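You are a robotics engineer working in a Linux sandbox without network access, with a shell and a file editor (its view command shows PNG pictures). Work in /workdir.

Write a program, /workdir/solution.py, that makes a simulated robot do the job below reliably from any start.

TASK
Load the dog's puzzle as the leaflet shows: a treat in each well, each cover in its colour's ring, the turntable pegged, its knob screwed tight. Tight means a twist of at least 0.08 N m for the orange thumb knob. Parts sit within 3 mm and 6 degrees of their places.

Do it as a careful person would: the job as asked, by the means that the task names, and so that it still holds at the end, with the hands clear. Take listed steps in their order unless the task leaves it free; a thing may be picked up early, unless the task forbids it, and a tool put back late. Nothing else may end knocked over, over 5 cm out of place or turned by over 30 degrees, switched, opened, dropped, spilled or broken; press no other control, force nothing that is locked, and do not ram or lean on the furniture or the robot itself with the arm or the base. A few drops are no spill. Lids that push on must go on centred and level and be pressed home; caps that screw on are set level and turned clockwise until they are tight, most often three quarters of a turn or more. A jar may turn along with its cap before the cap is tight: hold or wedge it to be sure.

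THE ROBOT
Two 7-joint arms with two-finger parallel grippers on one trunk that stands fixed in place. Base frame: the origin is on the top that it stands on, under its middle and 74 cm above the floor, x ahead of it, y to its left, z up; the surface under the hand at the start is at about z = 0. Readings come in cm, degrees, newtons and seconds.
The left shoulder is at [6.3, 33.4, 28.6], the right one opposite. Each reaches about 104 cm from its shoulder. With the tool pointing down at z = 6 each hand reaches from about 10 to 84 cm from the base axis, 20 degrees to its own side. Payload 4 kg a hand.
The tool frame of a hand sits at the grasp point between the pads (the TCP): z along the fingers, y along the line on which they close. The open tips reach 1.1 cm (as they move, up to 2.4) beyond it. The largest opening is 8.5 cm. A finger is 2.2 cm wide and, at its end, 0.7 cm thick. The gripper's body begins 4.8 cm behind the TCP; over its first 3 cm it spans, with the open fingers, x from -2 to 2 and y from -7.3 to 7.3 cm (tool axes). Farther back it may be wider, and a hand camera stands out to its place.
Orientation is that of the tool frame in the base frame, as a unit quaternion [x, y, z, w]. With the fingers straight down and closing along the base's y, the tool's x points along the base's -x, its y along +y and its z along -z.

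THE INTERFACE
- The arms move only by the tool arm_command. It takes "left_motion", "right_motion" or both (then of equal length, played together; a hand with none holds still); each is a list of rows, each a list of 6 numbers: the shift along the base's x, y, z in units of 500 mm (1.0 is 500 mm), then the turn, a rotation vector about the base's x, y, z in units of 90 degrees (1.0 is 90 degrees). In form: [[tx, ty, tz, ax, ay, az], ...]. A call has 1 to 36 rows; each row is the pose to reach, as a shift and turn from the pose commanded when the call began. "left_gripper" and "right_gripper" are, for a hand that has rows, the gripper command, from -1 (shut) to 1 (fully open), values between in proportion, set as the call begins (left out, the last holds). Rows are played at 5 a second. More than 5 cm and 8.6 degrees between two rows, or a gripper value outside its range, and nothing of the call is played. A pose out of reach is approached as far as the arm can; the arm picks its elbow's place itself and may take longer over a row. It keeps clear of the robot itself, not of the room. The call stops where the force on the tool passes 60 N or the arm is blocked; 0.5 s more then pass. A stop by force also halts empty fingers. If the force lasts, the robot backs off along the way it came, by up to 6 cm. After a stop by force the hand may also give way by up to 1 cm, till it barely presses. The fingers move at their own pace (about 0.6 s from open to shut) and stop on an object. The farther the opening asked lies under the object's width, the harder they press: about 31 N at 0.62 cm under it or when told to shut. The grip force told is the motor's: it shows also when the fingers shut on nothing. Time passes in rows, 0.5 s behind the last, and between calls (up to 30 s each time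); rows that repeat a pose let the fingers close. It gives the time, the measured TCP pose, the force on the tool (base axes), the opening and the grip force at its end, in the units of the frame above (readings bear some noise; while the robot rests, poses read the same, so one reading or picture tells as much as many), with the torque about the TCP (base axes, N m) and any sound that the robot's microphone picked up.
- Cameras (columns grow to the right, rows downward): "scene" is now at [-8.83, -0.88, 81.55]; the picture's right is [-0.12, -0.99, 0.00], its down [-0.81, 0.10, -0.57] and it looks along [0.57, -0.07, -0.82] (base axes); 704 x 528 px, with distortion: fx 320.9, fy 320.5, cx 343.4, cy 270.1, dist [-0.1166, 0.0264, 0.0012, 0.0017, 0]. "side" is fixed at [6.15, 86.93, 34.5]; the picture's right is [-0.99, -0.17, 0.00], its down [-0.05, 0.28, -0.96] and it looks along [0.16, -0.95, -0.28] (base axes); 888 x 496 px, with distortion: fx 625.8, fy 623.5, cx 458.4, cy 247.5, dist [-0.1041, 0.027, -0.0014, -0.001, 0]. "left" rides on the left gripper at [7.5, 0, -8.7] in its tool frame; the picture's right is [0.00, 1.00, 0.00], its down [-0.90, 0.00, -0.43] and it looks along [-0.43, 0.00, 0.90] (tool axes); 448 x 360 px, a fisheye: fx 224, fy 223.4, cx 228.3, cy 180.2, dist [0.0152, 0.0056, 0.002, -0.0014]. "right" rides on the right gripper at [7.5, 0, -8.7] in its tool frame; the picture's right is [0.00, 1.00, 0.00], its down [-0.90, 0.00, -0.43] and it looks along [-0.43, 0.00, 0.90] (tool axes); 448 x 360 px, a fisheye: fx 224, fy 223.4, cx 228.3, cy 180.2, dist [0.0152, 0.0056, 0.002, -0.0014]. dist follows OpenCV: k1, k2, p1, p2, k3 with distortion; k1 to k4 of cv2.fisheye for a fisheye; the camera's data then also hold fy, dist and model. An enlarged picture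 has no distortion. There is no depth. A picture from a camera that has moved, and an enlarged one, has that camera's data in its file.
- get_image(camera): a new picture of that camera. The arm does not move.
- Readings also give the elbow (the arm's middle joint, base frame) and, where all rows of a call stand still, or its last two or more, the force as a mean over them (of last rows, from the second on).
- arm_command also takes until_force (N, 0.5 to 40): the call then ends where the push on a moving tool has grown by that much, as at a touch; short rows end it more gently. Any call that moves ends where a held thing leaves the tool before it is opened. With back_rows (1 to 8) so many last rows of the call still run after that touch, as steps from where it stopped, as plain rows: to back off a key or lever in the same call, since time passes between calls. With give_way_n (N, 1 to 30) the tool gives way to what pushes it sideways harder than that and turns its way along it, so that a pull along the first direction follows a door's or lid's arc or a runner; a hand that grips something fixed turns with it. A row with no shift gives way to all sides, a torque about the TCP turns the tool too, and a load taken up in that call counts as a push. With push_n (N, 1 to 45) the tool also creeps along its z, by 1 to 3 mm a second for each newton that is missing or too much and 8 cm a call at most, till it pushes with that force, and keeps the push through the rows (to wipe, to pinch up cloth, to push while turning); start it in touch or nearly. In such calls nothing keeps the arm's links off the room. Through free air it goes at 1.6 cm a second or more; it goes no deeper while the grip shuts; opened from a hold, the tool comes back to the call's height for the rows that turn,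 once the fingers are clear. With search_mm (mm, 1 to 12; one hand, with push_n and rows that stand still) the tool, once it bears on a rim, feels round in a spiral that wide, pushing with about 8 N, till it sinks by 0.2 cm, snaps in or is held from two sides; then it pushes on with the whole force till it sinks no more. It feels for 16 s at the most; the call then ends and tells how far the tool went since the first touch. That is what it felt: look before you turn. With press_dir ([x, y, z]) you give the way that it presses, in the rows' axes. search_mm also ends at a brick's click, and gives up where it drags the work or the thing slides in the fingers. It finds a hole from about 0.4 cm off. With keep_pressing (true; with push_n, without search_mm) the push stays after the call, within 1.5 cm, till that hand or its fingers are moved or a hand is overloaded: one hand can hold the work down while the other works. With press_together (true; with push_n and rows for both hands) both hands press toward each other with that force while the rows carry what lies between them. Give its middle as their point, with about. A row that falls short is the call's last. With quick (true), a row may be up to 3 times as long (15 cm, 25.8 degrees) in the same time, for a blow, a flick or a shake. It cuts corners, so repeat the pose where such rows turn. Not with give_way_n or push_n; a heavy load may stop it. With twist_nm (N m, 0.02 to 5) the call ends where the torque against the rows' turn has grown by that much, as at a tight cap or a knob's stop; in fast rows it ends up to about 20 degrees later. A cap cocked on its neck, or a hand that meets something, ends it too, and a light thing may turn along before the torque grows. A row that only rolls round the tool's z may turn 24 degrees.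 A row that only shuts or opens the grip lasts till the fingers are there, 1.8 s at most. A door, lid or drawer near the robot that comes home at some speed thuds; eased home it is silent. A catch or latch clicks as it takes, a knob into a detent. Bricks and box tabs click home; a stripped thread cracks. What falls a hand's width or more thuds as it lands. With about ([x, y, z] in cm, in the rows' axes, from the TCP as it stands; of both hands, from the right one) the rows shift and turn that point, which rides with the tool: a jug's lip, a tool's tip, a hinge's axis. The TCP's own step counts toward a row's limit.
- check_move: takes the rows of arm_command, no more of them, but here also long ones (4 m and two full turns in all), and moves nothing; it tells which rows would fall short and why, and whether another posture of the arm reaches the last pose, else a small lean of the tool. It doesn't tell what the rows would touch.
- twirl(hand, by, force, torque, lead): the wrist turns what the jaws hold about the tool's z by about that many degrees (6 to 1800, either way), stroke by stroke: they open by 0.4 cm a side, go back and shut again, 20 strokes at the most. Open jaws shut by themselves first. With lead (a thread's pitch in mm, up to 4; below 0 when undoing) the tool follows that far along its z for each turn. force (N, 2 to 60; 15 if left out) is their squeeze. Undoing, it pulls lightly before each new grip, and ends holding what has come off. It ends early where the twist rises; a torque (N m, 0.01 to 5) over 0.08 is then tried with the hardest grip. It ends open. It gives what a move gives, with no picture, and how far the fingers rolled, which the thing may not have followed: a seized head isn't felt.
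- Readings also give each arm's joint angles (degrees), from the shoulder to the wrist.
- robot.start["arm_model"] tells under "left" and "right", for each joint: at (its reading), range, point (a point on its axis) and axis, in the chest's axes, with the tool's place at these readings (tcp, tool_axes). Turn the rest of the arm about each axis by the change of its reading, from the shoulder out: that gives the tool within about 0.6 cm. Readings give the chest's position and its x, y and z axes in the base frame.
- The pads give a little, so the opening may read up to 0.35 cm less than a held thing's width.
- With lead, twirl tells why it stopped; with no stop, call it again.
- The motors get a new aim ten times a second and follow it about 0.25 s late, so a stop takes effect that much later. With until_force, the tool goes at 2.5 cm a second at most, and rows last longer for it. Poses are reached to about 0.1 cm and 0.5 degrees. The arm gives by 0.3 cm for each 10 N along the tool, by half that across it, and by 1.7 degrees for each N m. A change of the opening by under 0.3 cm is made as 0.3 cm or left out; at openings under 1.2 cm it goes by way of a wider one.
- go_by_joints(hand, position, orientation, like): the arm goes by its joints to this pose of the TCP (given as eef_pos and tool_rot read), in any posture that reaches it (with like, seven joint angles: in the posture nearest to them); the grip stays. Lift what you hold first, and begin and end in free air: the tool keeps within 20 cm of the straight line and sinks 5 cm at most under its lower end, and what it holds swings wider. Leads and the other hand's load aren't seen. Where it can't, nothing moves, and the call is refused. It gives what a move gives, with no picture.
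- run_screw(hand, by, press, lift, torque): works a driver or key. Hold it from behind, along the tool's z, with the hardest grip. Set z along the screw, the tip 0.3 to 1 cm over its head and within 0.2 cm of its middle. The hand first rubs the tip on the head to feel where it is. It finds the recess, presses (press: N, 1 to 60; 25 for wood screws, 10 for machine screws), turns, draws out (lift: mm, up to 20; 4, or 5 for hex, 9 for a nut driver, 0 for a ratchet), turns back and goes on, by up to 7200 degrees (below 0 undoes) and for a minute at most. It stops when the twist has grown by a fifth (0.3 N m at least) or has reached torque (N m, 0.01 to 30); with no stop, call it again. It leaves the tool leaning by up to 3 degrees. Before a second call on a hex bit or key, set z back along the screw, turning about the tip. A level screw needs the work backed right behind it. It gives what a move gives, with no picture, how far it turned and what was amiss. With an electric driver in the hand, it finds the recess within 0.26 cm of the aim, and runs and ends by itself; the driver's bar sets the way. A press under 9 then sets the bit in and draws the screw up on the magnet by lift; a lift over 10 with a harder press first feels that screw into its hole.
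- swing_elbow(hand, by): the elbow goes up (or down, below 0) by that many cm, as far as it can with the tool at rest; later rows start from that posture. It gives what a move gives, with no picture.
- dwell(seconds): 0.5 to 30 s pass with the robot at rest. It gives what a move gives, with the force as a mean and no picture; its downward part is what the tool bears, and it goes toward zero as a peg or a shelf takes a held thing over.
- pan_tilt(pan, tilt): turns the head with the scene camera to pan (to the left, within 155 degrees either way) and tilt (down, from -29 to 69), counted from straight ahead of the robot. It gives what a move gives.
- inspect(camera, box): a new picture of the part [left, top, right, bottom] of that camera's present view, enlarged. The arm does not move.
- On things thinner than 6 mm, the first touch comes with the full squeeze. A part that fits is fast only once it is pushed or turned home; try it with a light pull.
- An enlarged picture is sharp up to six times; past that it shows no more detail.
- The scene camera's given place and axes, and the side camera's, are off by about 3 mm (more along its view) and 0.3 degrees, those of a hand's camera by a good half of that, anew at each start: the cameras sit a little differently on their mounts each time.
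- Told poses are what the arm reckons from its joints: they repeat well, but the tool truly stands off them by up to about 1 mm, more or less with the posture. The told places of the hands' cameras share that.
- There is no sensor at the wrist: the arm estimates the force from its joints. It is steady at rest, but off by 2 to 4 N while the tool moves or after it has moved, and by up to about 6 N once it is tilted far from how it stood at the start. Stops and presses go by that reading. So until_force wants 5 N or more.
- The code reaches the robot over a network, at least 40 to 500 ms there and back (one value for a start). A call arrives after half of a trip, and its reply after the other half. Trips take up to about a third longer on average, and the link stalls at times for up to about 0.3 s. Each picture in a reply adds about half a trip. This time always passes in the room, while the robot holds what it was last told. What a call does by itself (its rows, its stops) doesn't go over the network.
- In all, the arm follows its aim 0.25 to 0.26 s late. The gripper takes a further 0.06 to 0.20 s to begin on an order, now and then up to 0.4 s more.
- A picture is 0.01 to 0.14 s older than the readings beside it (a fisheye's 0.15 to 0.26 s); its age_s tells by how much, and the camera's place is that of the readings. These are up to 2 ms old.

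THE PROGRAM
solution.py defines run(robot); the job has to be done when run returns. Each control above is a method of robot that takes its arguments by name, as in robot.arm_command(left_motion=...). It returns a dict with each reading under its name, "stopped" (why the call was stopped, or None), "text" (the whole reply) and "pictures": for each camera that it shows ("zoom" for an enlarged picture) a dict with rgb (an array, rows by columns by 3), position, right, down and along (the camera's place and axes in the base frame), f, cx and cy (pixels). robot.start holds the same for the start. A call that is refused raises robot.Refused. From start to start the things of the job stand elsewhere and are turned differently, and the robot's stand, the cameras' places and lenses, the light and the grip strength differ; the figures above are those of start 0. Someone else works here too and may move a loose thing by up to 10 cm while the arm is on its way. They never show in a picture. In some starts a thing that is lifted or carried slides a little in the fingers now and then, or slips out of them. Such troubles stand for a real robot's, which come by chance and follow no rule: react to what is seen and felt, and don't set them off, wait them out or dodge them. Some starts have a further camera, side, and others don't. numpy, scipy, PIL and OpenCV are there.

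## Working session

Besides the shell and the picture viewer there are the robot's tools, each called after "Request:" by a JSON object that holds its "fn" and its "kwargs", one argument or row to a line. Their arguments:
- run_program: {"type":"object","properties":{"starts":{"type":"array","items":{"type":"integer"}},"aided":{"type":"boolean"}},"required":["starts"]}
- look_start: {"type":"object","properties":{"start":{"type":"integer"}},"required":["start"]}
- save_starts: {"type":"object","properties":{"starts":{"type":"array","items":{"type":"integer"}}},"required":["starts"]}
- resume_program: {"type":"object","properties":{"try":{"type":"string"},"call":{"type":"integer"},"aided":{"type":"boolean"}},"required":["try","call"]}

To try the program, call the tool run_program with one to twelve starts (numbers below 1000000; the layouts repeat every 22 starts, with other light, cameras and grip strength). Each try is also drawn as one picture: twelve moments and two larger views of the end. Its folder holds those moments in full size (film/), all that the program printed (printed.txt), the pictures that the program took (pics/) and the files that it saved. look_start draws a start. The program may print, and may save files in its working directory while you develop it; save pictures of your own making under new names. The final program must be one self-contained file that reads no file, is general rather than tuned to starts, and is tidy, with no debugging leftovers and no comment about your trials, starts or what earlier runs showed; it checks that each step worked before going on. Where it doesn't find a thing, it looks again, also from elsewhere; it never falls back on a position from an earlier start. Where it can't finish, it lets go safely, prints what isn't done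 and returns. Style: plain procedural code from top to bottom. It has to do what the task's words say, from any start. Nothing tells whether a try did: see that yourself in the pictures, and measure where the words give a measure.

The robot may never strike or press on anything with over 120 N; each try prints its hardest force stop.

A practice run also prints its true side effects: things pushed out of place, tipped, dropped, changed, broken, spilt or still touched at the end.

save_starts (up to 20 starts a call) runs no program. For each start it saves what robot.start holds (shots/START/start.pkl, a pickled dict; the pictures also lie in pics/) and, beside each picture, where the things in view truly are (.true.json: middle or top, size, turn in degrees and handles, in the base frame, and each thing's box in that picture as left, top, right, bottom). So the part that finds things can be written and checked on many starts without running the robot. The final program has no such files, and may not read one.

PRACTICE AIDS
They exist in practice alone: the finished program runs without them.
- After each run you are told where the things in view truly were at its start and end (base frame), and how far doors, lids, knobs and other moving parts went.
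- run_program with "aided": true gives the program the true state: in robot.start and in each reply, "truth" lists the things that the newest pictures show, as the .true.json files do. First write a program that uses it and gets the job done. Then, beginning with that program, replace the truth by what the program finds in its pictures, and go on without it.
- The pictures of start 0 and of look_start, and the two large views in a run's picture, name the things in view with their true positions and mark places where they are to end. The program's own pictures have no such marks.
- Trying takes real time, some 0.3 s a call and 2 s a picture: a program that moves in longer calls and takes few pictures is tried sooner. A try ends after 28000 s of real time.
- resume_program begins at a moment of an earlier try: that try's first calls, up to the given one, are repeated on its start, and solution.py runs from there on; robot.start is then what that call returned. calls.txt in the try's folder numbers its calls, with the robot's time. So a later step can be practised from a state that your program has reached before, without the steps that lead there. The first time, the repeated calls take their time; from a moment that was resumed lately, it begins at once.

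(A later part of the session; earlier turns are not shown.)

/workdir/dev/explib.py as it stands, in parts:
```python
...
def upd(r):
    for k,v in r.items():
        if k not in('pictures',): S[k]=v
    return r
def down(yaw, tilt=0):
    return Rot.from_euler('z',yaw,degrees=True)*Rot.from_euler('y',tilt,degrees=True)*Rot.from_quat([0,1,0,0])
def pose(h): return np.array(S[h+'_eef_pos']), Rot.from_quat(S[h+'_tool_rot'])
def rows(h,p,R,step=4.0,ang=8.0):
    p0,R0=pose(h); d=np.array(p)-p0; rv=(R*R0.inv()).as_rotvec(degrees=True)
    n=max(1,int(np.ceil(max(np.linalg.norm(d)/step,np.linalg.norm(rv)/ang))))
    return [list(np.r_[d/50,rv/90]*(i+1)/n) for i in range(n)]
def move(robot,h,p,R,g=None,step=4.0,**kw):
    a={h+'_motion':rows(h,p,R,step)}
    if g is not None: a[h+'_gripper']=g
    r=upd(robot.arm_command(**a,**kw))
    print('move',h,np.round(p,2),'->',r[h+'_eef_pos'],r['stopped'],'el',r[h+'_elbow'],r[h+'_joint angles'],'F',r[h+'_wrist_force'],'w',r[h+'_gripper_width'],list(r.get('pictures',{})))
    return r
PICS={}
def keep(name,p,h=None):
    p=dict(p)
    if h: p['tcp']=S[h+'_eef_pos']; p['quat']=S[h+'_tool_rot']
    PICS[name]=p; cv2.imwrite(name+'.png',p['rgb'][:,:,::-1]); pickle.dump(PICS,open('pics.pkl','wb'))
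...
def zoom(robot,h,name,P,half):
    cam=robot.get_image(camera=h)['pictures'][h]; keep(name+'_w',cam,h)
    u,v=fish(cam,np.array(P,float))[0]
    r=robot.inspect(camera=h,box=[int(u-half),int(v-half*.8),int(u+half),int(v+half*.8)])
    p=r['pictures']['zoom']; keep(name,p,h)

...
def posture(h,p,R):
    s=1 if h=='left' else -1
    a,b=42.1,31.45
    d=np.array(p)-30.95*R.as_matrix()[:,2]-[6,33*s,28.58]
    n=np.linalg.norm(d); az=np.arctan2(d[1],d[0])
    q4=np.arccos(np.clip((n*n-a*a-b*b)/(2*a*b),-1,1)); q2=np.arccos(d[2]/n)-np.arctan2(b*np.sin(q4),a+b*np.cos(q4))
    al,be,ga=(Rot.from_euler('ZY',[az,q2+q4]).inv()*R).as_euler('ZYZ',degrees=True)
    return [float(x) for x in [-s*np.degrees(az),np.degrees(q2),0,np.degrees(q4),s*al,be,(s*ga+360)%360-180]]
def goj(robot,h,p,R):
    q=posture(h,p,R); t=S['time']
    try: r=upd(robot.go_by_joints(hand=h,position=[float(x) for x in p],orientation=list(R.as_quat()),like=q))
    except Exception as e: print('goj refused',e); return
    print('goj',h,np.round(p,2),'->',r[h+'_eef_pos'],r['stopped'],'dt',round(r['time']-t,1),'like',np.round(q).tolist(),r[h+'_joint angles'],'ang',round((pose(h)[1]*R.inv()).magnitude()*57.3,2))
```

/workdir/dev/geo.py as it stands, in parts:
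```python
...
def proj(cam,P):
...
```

```bash
cd /workdir; cat dev/explib.py > solution.py; cat >> solution.py <<'E'
def G(w): return w/8.5*2-1
def best(h,p,yaws):
    return min(yaws,key=lambda y:abs(posture(h,p,down(y))[6]))
def fine(robot,h,p,R):
    for i in range(2):
        r=upd(robot.arm_command(**{h+'_motion':rows(h,p,R)}))
    print('   fine',np.round(pose(h)[0]-p,2),round((pose(h)[1]*R.inv()).magnitude()*57.3,2))
def info(r): print('   TEXT:',[l for l in r['text'].split('\n') if not l.startswith(('left_','right_','chest','head'))],r['left_wrist_torque'],r['left_gripper_force'])
def run(robot):
    upd(robot.start); t0=time.time()
    T={t['name']:t for t in robot.start['truth']}
    b=np.array(T['puzzle board']['centre']); by=T['puzzle board']['yaw']; B=Rot.from_euler('z',by,degrees=True)
    post=b+B.apply([-6.9,0,0]); at=lambda x,y,z:np.r_[(post+B.apply([x,y,0]))[:2],z]
    goj(robot,'right',[32,-35,62],down(180,30))
    goj(robot,'right',[32,-35,62],down(0,-30)*Rot.from_euler('z',180,degrees=True))
    h='left'
    def carry(name,src,y0,zt,w,dst,y1,zd,rel,touch=True):
        goj(robot,h,[src[0],src[1],15],down(y0)); p=np.r_[src[:2],zt]
        move(robot,h,p+[0,0,3],down(y0),g=G(w+2)); fine(robot,h,p,down(y0))
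        r=move(robot,h,*pose(h),g=-1); info(r)
        move(robot,h,[src[0],src[1],15],down(y0),step=2)
        goj(robot,h,[dst[0],dst[1],15],down(y1))
        keep(name,robot.get_image(camera=h)['pictures'][h],h)
        fine(robot,h,np.r_[dst[:2],zd[0]],down(y1))
        if touch: r=move(robot,h,np.r_[dst[:2],zd[1]],down(y1),step=0.2,until_force=6); info(r)
        keep(name+'2',robot.get_image(camera=h)['pictures'][h],h)
        if rel:
            move(robot,h,*pose(h),g=G(w+0.8)); move(robot,h,[dst[0],dst[1],15],down(y1))
            r=robot.get_image(camera=h); keep(name+'3',r['pictures'][h],h)
            print([(t['name'],np.round(B.inv().apply(np.array(t['centre'])-post)+[0,0,post[2]],2).tolist(),t['tilt'],t['foot_top_z']) for t in r['truth'] if np.linalg.norm(np.array(t['centre'][:2])-dst[:2])<2])
    tr=[t for t in robot.start['truth'] if t['name']=='dog treat']
    for t,d,z in [(tr[0],at(-4.5,0,0),5.8),(tr[1],at(12.3,-4.6,0),5.4)]:
        y=best(h,t['centre'],[t['yaw']+90*k for k in range(4)])
        carry('treat%d'%(z*10),t['centre'],y,3.55,1.7,d,y,[z,z],True,False)
    t=T['puzzle turntable']; dy=by-t['yaw']
    y=min(range(0,360,10),key=lambda y:max(abs(posture(h,t['centre'],down(y))[6]),abs(posture(h,post,down(y+dy))[6])))
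    carry('tt',t['centre'],y,3.15,3.8,post,y+dy,[10.3,5.8],True)
    carry('peg',T['locking peg']['centre'],180,5.4,2.2,at(0,-4.5,0),120,[10,5.8],True)
    carry('knob',T['orange thumb knob']['centre'],150,2.85,3.2,post,120,[10,7.5],False)
    for k in range(4):
        r=upd(robot.twirl(hand=h,by=1800,force=15,torque=0.15,lead=1.25)); info(r); print(r['time'],r['left_eef_pos'],r['left_gripper_width'],r['left_joint angles'],r['stopped'])
        r2=robot.get_image(camera=h); print([t for t in r2['truth'] if 'knob' in t['name'] or 'board' in t['name']])
        if r['stopped']: break
    move(robot,h,np.r_[post[:2],15],pose(h)[1])
    carry('cover',T['yellow puzzle cover']['centre'],170,3.6,4.7,at(12.3,-4.6,0),120,[7.5,5.0],True)
    print(time.time()-t0)
E
```

```text
(no output)
```

Request:
{"fn": "run_program", "kwargs": {
  "starts": [20],
  "aided": true
}}

```text
start 20: the program ran to its end; ended at 324 s after 96 calls; force stops 0; side effects: none; picture: runs/008_start20/film.png
truly, at the start (base frame, cm): puzzle board middle [27.1, 7.4, 3.2], turned 65.0 degrees; dog treat middle [22.2, -19.0, 1.3], turned -71.0 degrees; dog treat middle [23.4, -24.0, 1.3], turned -91.0 degrees; dog treat middle [24.0, -29.2, 1.3], turned -59.0 degrees; dog treat middle [17.6, -22.4, 1.3], turned -84.0 degrees; dog treat middle [18.5, -27.7, 1.3], turned -65.0 degrees; red puzzle cover middle [53.5, -19.8, 1.9], turned 159.0 degrees; yellow puzzle cover middle [47.3, 27.2, 1.9], turned 53.0 degrees; green puzzle cover middle [44.2, -31.5, 1.9], turned 150.0 degrees; puzzle turntable middle [32.6, 35.6, 1.0], turned 95.0 degrees; locking peg middle [52.2, 42.7, 2.6], turned -113.0 degrees; orange thumb knob middle [47.4, 6.1, 0.9], turned -31.0 degrees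; leaflet middle [62.9, 6.5, 13.3], turned -90.0 degrees; treat tray middle [20.6, -24.5, 0.4], turned -79.0 degrees; peg stand middle [37.0, 47.5, 1.5], turned -90.0 degrees
truly, at the end (base frame, cm): puzzle board middle [27.1, 7.4, 3.2], turned 65.0 degrees; dog treat middle [22.1, -2.9, 1.9], turned -70.0 degrees; dog treat middle [33.6, 10.2, 1.9], turned -91.0 degrees; dog treat middle [24.0, -29.2, 1.3], turned -59.0 degrees; dog treat middle [17.6, -22.4, 1.3], turned -84.0 degrees; dog treat middle [18.5, -27.7, 1.3], turned -65.0 degrees; red puzzle cover middle [53.5, -19.8, 1.9], turned 159.0 degrees; yellow puzzle cover middle [33.6, 10.3, 4.4], turned 3.0 degrees; green puzzle cover middle [44.2, -31.5, 1.9], turned 150.0 degrees; puzzle turntable middle [25.6, 38.2, 1.0], turned 88.0 degrees; locking peg middle [28.2, -0.7, 3.6], turned -174.0 degrees; orange thumb knob middle [24.2, 1.2, 6.3], turned 77.0 degrees; leaflet middle [62.9, 6.5, 13.3], turned -90.0 degrees; peg stand middle [37.0, 47.5, 1.5], turned -90.0 degrees; treat tray middle [20.6, -24.5, 0.4], turned -79.0 degrees
.8, 24.0, 35.7, 22.2] the twist at the wrist rose to the torque asked for
[{'name': 'puzzle board', 'centre': [27.1, 7.4, 3.2], 'size': [31.6, 17.6, 6.4], 'yaw': 65.0, 'tilt': 0, 'foot_top_z': [0.0, 6.5]}, {'name': 'orange thumb knob', 'centre': [24.2, 1.2, 6.3], 'size': [3.2, 3.2, 1.8], 'yaw': 77.0, 'tilt': 0, 'foot_top_z': [5.4, 7.2]}]
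move left [24.18  1.15 15.  ] -> [24.15, 1.18, 15.02] None el [19.9, 24.0, 67.3] [35.2, 23.6, -33.0, 114.3, 17.6, 46.8, 27.9] F [-0.4, 1.4, -2.1] w 4.77 []
goj left [47.3 27.2 15. ] -> [47.29, 27.26, 15.03] None dt 2.2 like [8.0, 25.0, 0.0, 106.0, 0.0, 49.0, 2.0] [6.6, 25.4, -1.5, 105.6, 0.8, 49.2, 1.5] ang 0.23
move left [47.3 27.2  6.6] -> [47.28, 27.17, 6.5] None el [29.62, 30.48, 63.33] [7.3, 34.4, -1.0, 110.9, 1.4, 34.6, 0.8] F [-0.5, 1.3, -1.4] w 6.76 []
   fine [-0.02 -0.02 -0.02] 0.26
move left [47.28 27.18  3.58] -> [47.28, 27.17, 3.59] None el [31.81, 30.21, 61.68] [7.3, 38.1, -0.9, 111.8, 1.4, 30.2, 0.7] F [-0.7, 1.0, -0.2] w 4.64 []
   TEXT: ['time: 313.4', "left joints allow a turn about the tool's z of: [230.0, -240.0]"] [0.01, -0.04, -0.06] 42.5
move left [47.3 27.2 15. ] -> [47.32, 27.25, 15.04] None el [23.89, 31.51, 66.61] [6.4, 25.3, -1.6, 105.7, 0.6, 48.9, 1.7] F [-1.3, 1.7, -1.7] w 4.64 []
goj left [33.55 10.35 15.  ] -> [33.55, 10.35, 15.03] None dt 2.2 like [39.0, 19.0, 0.0, 117.0, 0.0, 44.0, 21.0] [37.5, 19.0, -1.9, 116.5, 0.5, 44.6, 20.3] ang 0.23
   fine [ 0.06 -0.04  0.03] 0.26
move left [33.55 10.35  5.  ] -> [33.57, 10.32, 6.09] stopped in row 10 (left hand): the force on the tool changed by as much as was asked; the commanded pose now lies on the row's line, as far along as the tool got el [23.01, 20.28, 64.9] [38.3, 30.3, -1.5, 122.2, 2.0, 27.5, 18.8] F [-0.4, 1.0, -0.1] w 4.64 []
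   TEXT: ['time: 322.0', "left joints allow a turn about the tool's z of: [220.0, -260.0]", "stopped in row 10 (left hand): the force on the tool changed by as much as was asked; the commanded pose now lies on the row's line, as far along as the tool got"] [0.03, 0.07, 0.3] 43.0
move left [33.57 10.32  6.09] -> [33.57, 10.32, 6.08] None el [23.01, 20.28, 64.9] [38.3, 30.3, -1.5, 122.2, 2.0, 27.5, 18.8] F [-0.2, 0.9, -0.5] w 5.53 []
move left [33.55 10.35 15.  ] -> [33.53, 10.37, 15.1] None el [17.19, 25.29, 68.38] [36.8, 18.8, -2.9, 116.6, 1.2, 44.6, 19.7] F [-0.6, 0.5, -0.6] w 5.53 []
[('dog treat', [12.18, -4.71, 1.9], 0, [1.0, 2.7]), ('yellow puzzle cover', [12.28, -4.67, 4.4], 0, [2.5, 6.2])]
427.18685603141785
```

```bash
cd /workdir/runs/007*; sed -e 's/ el \[[^]]*\] \[[^]]*\]//' printed.txt | cut -c1-420 | grep -v "^goj left" | tail -n +8
```

```text
bash: cd: /workdir/runs/007*: No such file or directory
sed: can't read printed.txt: No such file or directory
```

```bash
cd /workdir/runs/008*; sed -e 's/ el \[[^]]*\] \[[^]]*\]//' -e 's/the commanded pose now lies.*got//' -e 's/"left joints allow[^"]*",\?//' printed.txt | cut -c1-380 | grep -v "^goj left" | head -62; tail -32 calls.txt | head -20 | tr '\n' ';'
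```

```text
goj right [ 32 -35  62] -> [31.97, -35.01, 61.96] None dt 7.4 like [-11.0, -18.0, 0.0, 68.0, -5.0, 101.0, 8.0] [-10.4, -18.4, 0.1, 68.2, -5.0, 100.6, 8.3] ang 0.25
goj right [ 32 -35  62] -> [31.99, -35.01, 61.95] None dt 0.8 like [-11.0, -18.0, 0.0, 68.0, -5.0, 101.0, 8.0] [-10.4, -18.4, 0.1, 68.2, -5.0, 100.6, 8.4] ang 0.37
move left [ 22.2  -19.     6.55] -> [22.24, -18.99, 6.49] None F [0.4, 0.7, 0.5] w 3.65 []
   fine [-0.03 -0.02  0.  ] 0.46
move left [ 22.17 -19.02   3.55] -> [22.17, -19.01, 3.54] None F [-0.3, 0.8, -0.6] w 1.6 []
   TEXT: ['time: 19.9', ] [-0.07, 0.09, 0.16] 42.8
move left [ 22.2 -19.   15. ] -> [22.2, -18.93, 15.05] None F [-1.3, 0.8, -2.2] w 1.6 []
   fine [0.01 0.02 0.05] 0.32
move left [22.29 -2.91  5.85] -> [22.22, -2.99, 5.86] None F [-1.3, 2.2, -0.2] w 2.49 []
move left [22.28 -2.93 15.  ] -> [22.33, -2.89, 15.07] None F [0.2, 2.1, -0.5] w 2.49 []
[('dog treat', [-4.51, 0.09, 1.9], 0, [1.0, 2.7])]
move left [ 23.4  -24.     6.55] -> [23.45, -24.09, 6.65] None F [0.0, 1.0, -0.5] w 3.69 []
   fine [ 0.01  0.06 -0.05] 0.21
move left [ 23.41 -23.94   3.5 ] -> [23.41, -23.97, 3.47] None F [0.6, 2.1, -2.1] w 1.6 []
   TEXT: ['time: 35.1', ] [-0.16, -0.04, 0.23] 42.7
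move left [ 23.4 -24.   15. ] -> [23.39, -23.96, 15.0] None F [-1.8, 1.6, -0.6] w 1.6 []
   fine [0.05 0.03 0.02] 0.49
move left [33.6  10.38  5.42] -> [33.58, 10.39, 5.42] None F [-0.1, 2.3, -0.4] w 2.49 []
move left [33.55 10.35 15.  ] -> [33.61, 10.33, 15.07] None F [-1.7, 1.6, -2.3] w 2.49 []
[('dog treat', [12.18, -4.71, 1.9], 0, [1.0, 2.7])]
move left [32.6  35.6   6.15] -> [32.55, 35.62, 6.16] None F [-0.1, 1.1, -0.5] w 5.79 []
   fine [0.06 0.01 0.01] 0.17
move left [32.66 35.61  3.16] -> [32.63, 35.61, 3.17] None F [-0.3, 0.0, -0.5] w 0.0 []
   TEXT: ['time: 51.3', ] [-0.04, 0.06, -0.02] 34.3
move left [32.6 35.6 15. ] -> [32.58, 35.6, 15.01] None F [-1.4, 1.9, -0.2] w 0.0 []
   fine [-0.02  0.    0.03] 0.21
move left [24.18  1.15  5.8 ] -> [24.18, 1.13, 8.81] stopped in row 11 (left hand): the force on the tool changed by as much as was asked;  F [0.4, 0.5, 0.7] w 0.0 []
   TEXT: ['time: 61.3',  "stopped in row 11 (left hand): the force on the tool changed by as much as was asked; "] [0.17, 0.14, 0.22] 33.9
move left [24.18  1.13  8.81] -> [24.19, 1.12, 8.83] None F [1.1, -0.9, -0.5] w 4.64 []
move left [24.18  1.15 15.  ] -> [24.14, 1.15, 14.99] None F [-0.6, 0.7, -1.8] w 4.64 []
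[]
move left [52.2 42.7  8.4] -> [52.17, 42.7, 8.46] None F [-0.6, 0.6, -0.3] w 4.28 []
   fine [ 0.   -0.04 -0.06] 0.36
move left [52.2  42.66  5.34] -> [52.21, 42.68, 5.37] None F [-1.8, 1.7, -0.3] w 2.17 []
   TEXT: ['time: 71.7', ] [-0.24, -0.33, -0.02] 43.1
move left [52.2 42.7 15. ] -> [52.2, 42.7, 15.01] None F [-0.6, 2.8, -2.1] w 2.17 []
   fine [-0.02 -0.08  0.11] 0.16
move left [28.26 -0.76  5.8 ] -> [28.28, -0.75, 6.36] stopped in row 22 (left hand): the force on the tool changed by as much as was asked;  F [-0.9, 1.1, -1.4] w 2.17 []
   TEXT: ['time: 84.0',  "stopped in row 22 (left hand): the force on the tool changed by as much as was asked; "] [0.06, -0.18, 0.01] 42.8
move left [28.28 -0.75  6.36] -> [28.27, -0.74, 6.37] None F [-0.4, 0.8, -2.3] w 3.04 []
move left [28.26 -0.76 15.  ] -> [28.32, -0.74, 15.07] None F [-0.3, 1.9, -1.0] w 3.04 []
[('locking peg', [0.02, -4.42, 3.6], 0, [1.0, 6.2])]
move left [47.4   6.1   5.85] -> [47.37, 6.07, 5.85] None F [-0.9, 0.6, 0.0] w 5.24 []
   fine [0.04 0.03 0.  ] 0.23
move left [47.44  6.13  2.85] -> [47.42, 6.13, 2.84] None F [0.6, -0.5, -0.2] w 3.15 []
   TEXT: ['time: 92.1', ] [0.29, 0.09, -0.01] 43.0
move left [47.4  6.1 15. ] -> [47.43, 6.1, 15.0] None F [-0.3, 1.6, -1.2] w 3.15 []
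   fine [-0.    0.01  0.  ] 0.19
move left [24.18  1.15  7.5 ] -> [24.22, 1.16, 9.12] stopped in row 7 (left hand): the force on the tool changed by as much as was asked;  F [-0.8, 2.4, 0.7] w 3.15 []
   TEXT: ['time: 100.0',  "stopped in row 7 (left hand): the force on the tool changed by as much as was asked; "] [-0.07, -0.12, 0.14] 43.0
   TEXT: ['time: 164.5', 'fingers rolled: 940.0', 'strokes: 6'] [-0.01, 0.25, 0.08] 0.0
164.5 [24.11, 1.27, 8.88] 4.71 [17.3, 49.2, -68.9, 117.6, 57.6, 57.7, 162.7] None
[{'name': 'puzzle board', 'centre': [27.1, 7.4, 3.2], 'size': [31.6, 17.6, 6.4], 'yaw': 65.0, 'tilt': 0, 'foot_top_z': [0.0, 6.5]}, {'name': 'orange thumb knob', 'centre': [24.2, 1.2, 6.7], 'size': [3.2, 3.2, 1.8], 'yaw': 75.0, 'tilt': 0, 'foot_top_z': [5.8, 7.6]}]
   TEXT: ['time: 224.2', 'fingers rolled: 720.0', 'strokes: 5'] [0.03, -0.02, 0.05] 0.2
224.2 [24.22, 1.25, 8.76] 4.77 [16.2, 50.7, -70.3, 117.5, 58.4, 58.5, 162.4] None
[{'name': 'puzzle board', 'centre': [27.1, 7.4, 3.2], 'size': [31.6, 17.6, 6.4], 'yaw': 65.0, 'tilt': 0, 'foot_top_z': [0.0, 6.5]}, {'name': 'orange thumb knob', 'centre': [24.2, 1.2, 6.5], 'size': [3.2, 3.2, 1.8], 'yaw': 77.0, 'tilt': 0, 'foot_top_z': [5.6, 7.4]}]
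   TEXT: ['time: 283.9', 'fingers rolled: 720.0', 'strokes: 5'] [-0.06, -0.21, 0.12] 0.1
283.9 [24.18, 1.23, 8.61] 4.77 [16.6, 50.4, -70.1, 118.3, 59.7, 57.9, 160.4] None
[{'name': 'puzzle board', 'centre': [27.1, 7.4, 3.2], 'size': [31.6, 17.6, 6.4], 'yaw': 65.0, 'tilt': 0, 'foot_top_z': [0.0, 6.5]}, {'name': 'orange thumb knob', 'centre': [24.2, 1.2, 6.3], 'size': [3.2, 3.2, 1.8], 'yaw': 77.0, 'tilt': 0, 'foot_top_z': [5.4, 7.2]}]
   TEXT: ['time: 305.3', 'fingers rolled: 2.0', 'strokes: 2', 'stopped: the twist at the wrist rose to the torque asked for'] [-0.01, 0.21, 0.02] 0.0
305.3 [24.19, 1.24, 8.57] 4.77 [39.9, 30.8, -27.5, 118.8, 24.0, 35.7, 22.2] the twist at the wrist rose to the torque asked for
[{'name': 'puzzle board', 'centre': [27.1, 7.4, 3.2], 'size': [31.6, 17.6, 6.4], 'yaw': 65.0, 'tilt': 0, 'foot_top_z': [0.0, 6.5]}, {'name': 'orange thumb knob', 'centre': [24.2, 1.2, 6.3], 'size': [3.2, 3.2, 1.8], 'yaw': 77.0, 'tilt': 0, 'foot_top_z': [5.4, 7.2]}]
65 92.1 s arm_command;66 94.1 s arm_command;67 96.0 s go_by_joints;68 96.1 s get_image;69 97.3 s arm_command;70 98.0 s arm_command;71 100.0 s arm_command;72 100.1 s get_image;73 164.5 s twirl;74 164.6 s get_image;75 224.2 s twirl;76 224.3 s get_image;77 283.9 s twirl;78 284.0 s get_image;79 305.3 s twirl;80 305.4 s get_image;81 306.4 s arm_command;82 308.6 s go_by_joints;83 310.0 s arm_command;84 310.9 s arm_command;
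```

View /workdir/runs/008_start20/film.png

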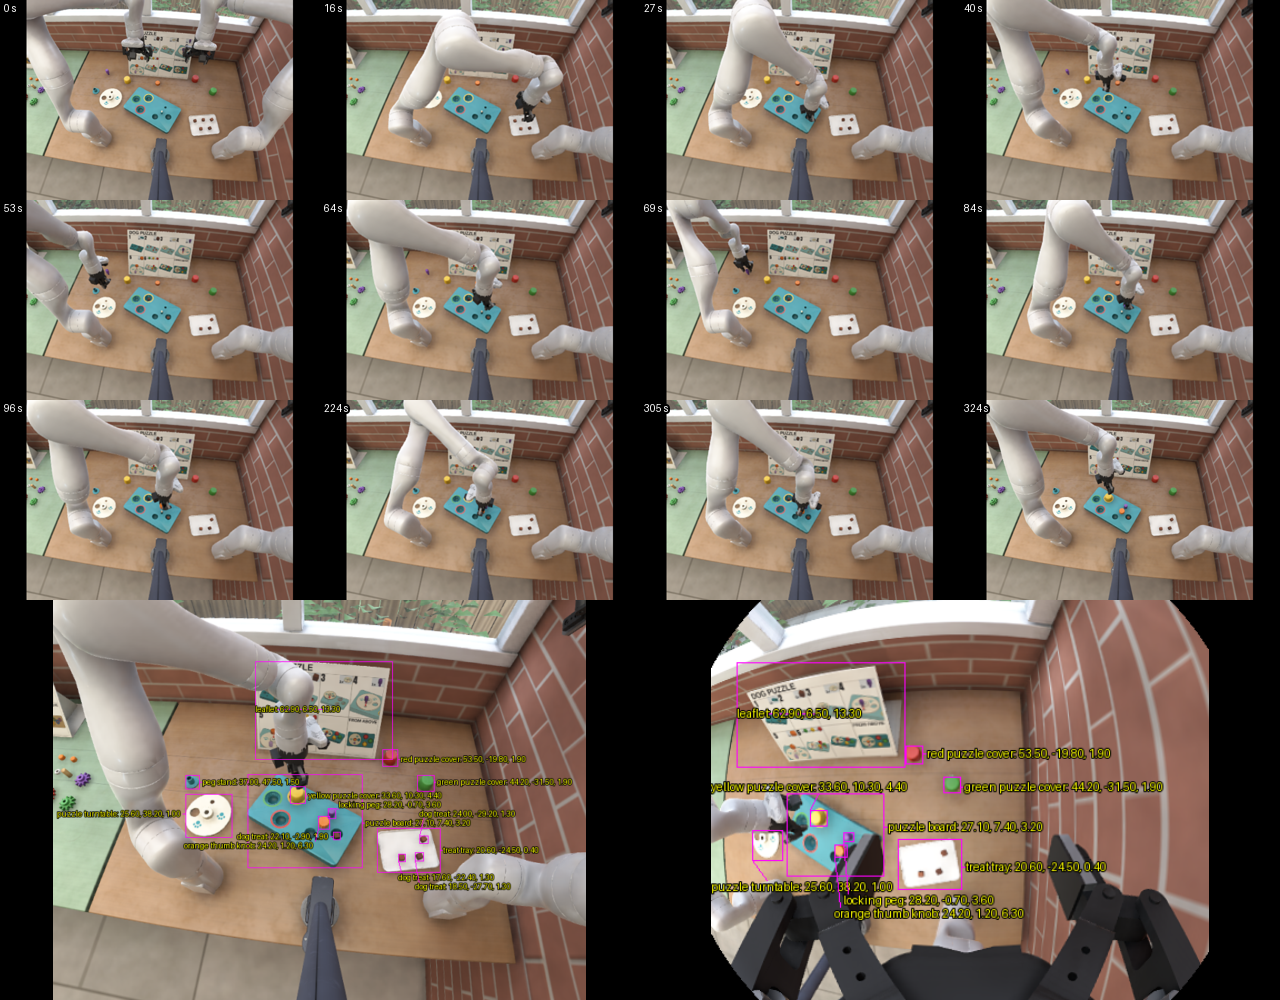

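```bash
cd /workdir
cat > /tmp/t.py <<'E'
import sys,json,collections; sys.path.insert(0,'/workdir/dev')
from geo import *
np.set_printoptions(precision=2,suppress=True,linewidth=150)
D=collections.defaultdict(list)
for s in range(42):
    st=pickle.load(open(f'/workdir/shots/{s}/start.pkl','rb'))
    for c in ['scene','left','right']:
        cam=st['pictures'][c]; T=json.load(open(f'/workdir/shots/{s}/pics/000_{c}.true.json'))['things']
        im=cam['rgb']; hsv=cv2.cvtColor(cv2.GaussianBlur(im.astype(np.float32)/255,(0,0),.6),cv2.COLOR_RGB2HSV)
        def at(P):
            if ((P-cam['position'])@cam['along'])<0.6*np.linalg.norm(P-cam['position']): return None
            u=np.round(proj(cam,P)).astype(int)
            return hsv[u[1],u[0]] if 0<=u[0]<im.shape[1] and 0<=u[1]<im.shape[0] else None
        wood=(hsv[...,0]>12)&(hsv[...,0]<40)&(hsv[...,1]>.25)&(hsv[...,1]<.65)&(hsv[...,2]>.3)
        w=np.median(hsv[wood],0); D['wood'].append(w)
        for t in T:
            if 'box' not in t: continue
            P=np.r_[t['centre'][:2],t['foot_top_z'][1]-.3]; R=Rot.from_euler('z',t['yaw'],degrees=True)
            L=[(t['name'],P)]
            if t['name']=='puzzle board': L=[('board',P*[1,1,0]+R.apply([0,0,3.2]))]
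            if 'turnt' in t['name']: L=[('tt',P*[1,1,0]+R.apply([-3.5,-3.5,.5]))]
            if 'tray' in t['name']: L=[('tray',P*[1,1,0]+R.apply([-6,-3.5,.4]))]
            for n,p in L:
                v=at(p)
                if v is not None: D[n].append(np.r_[(v[0]+40)%360-40,v[1],v[2],v[2]/w[2]])
for k,v in D.items():
    v=np.array(v); print(k,len(v),*[np.percentile(v[:,i],[4,12,50,88,96]) for i in range(v.shape[1])])
E
python3 /tmp/t.py
```

```text
wood 126 [22.78 23.61 25.94 28.29 29.78] [0.33 0.35 0.41 0.45 0.47] [0.44 0.48 0.55 0.65 0.7 ]
board 82 [177.06 180.65 185.04 190.31 192.93] [0.39 0.4  0.45 0.52 0.54] [0.54 0.6  0.7  0.83 0.87] [1.08 1.13 1.3  1.41 1.47]
dog treat 367 [12.44 14.76 17.64 19.59 20.61] [0.37 0.43 0.5  0.57 0.59] [0.31 0.38 0.49 0.6  0.66] [0.65 0.75 0.93 1.08 1.16]
yellow puzzle cover 97 [42.09 42.88 46.58 52.62 59.8 ] [0.46 0.52 0.62 0.7  0.73] [0.79 0.86 0.96 1.   1.  ] [1.4  1.5  1.71 1.91 1.98]
green puzzle cover 110 [104.85 106.23 112.58 122.87 126.1 ] [0.38 0.39 0.47 0.56 0.59] [0.51 0.55 0.66 0.78 0.83] [0.95 1.01 1.21 1.36 1.41]
tt 60 [ 26.88  33.71  42.27  66.88 130.68] [0.   0.02 0.1  0.18 0.19] [0.83 0.87 0.97 1.   1.  ] [1.43 1.47 1.84 2.01 2.07]
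locking peg 76 [264.96 266.01 277.15 284.92 292.01] [0.31 0.35 0.4  0.44 0.46] [0.42 0.54 0.68 0.8  0.84] [0.88 1.02 1.26 1.42 1.47]
orange thumb knob 96 [20.66 21.23 23.75 26.74 29.13] [0.53 0.58 0.64 0.7  0.73] [0.76 0.82 0.94 1.   1.  ] [1.39 1.47 1.69 1.87 1.93]
leaflet 81 [  9.77  20.57  31.31  52.06 217.72] [0.05 0.07 0.16 0.26 0.33] [0.07 0.12 0.37 0.62 0.69] [0.12 0.22 0.66 1.17 1.26]
tray 67 [  5.6   20.12  32.69 210.25 301.55] [0.   0.01 0.05 0.12 0.14] [0.7  0.78 0.9  0.99 1.  ] [1.44 1.55 1.69 1.84 1.91]
red puzzle cover 100 [-3.27 -0.74  3.04  5.4   8.6 ] [0.48 0.52 0.63 0.76 0.78] [0.62 0.66 0.79 0.92 0.95] [1.12 1.24 1.45 1.62 1.67]
peg stand 50 [176.88 179.73 186.43 190.44 193.34] [0.29 0.47 0.74 0.93 0.96] [0.12 0.14 0.21 0.37 0.44] [0.2  0.24 0.37 0.72 0.89]
```

```bash
cd /workdir; cat dev/explib.py > solution.py; cat >> solution.py <<'E'
def G(w): return w/8.5*2-1
def best(h,p,yaws):
    return min(yaws,key=lambda y:abs(posture(h,p,down(y))[6]))
def tiles(robot,tag):
    r=robot.get_image(camera='scene'); keep(tag,r['pictures']['scene']); PICS[tag]['truth']=r['truth']
    for n,box in [('L',[110,130,370,370]),('R',[334,130,594,370])]:
        keep(tag+n,robot.inspect(camera='scene',box=box)['pictures']['zoom'])
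    return r['truth']
def run(robot):
    upd(robot.start); t0=time.time()
    goj(robot,'right',[32,-35,62],down(180,30))
    goj(robot,'left',[32,35,62],down(180,30))
    upd(robot.pan_tilt(pan=0,tilt=64))
    truth=tiles(robot,'scene')
    for h in('left','right'): keep('park'+h,robot.get_image(camera=h)['pictures'][h],h)
    def find(n,k=0):
        r=robot.get_image(camera=h); L=[t for t in r['truth'] if t['name']==n]; return L[k] if len(L)>k else None
    for h,names in [('left',[('locking peg',5.4,2.2),('orange thumb knob',2.85,3.2),('yellow puzzle cover',3.4,4.7)]),('right',[('dog treat',3.55,1.7),('red puzzle cover',3.4,4.7),('green puzzle cover',3.4,4.7)])]:
        for n,zt,w in names:
            L=[t for t in truth if t['name']==n]
            if not L: continue
            t=L[0]; c=np.array(t['centre']); d=c[:2]-[6,33 if h=='left' else -33]
            if not 25<np.linalg.norm(d)<68: continue
            y=best(h,c,[t['yaw']+90*k for k in range(4)]) if w<2 else np.degrees(np.arctan2(d[1],d[0]))+100
            R=down(y); goj(robot,h,[c[0],c[1],12],R); tag=n.split()[0]
            t2=find(n); 
            if t2 is None or np.linalg.norm(np.array(t2['centre'])-c)>.5: print('MOVED',n,c,t2); continue
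            zoom(robot,h,tag+'_a',c,45); PICS[tag+'_a']['truth']=t
            move(robot,h,np.r_[c[:2],zt+2],R,g=G(w+2)); move(robot,h,np.r_[c[:2],zt],R); move(robot,h,*pose(h),g=-1)
            r=move(robot,h,np.r_[c[:2],zt+9.5],R)
            if r['stopped']: print('SLIP',r['text'][-200:])
            if w<2: move(robot,h,np.r_[c[0]+10,c[1],zt+9.5],R)
            zoom(robot,h,tag+'_h',pose(h)[0]-[0,0,zt-c[2]],60)
            move(robot,h,*pose(h),g=1); robot.dwell(seconds=3); t=find(n); print('DROP',n,c,t)
            if t:
                try: zoom(robot,h,tag+'_d',t['centre'],50); PICS[tag+'_d']['truth']=t
                except Exception as e: print(e)
        goj(robot,h,[32,35 if h=='left' else -35,62],down(180,30))
    tiles(robot,'end')
    print(time.time()-t0)
E
```

```text
(no output)
```

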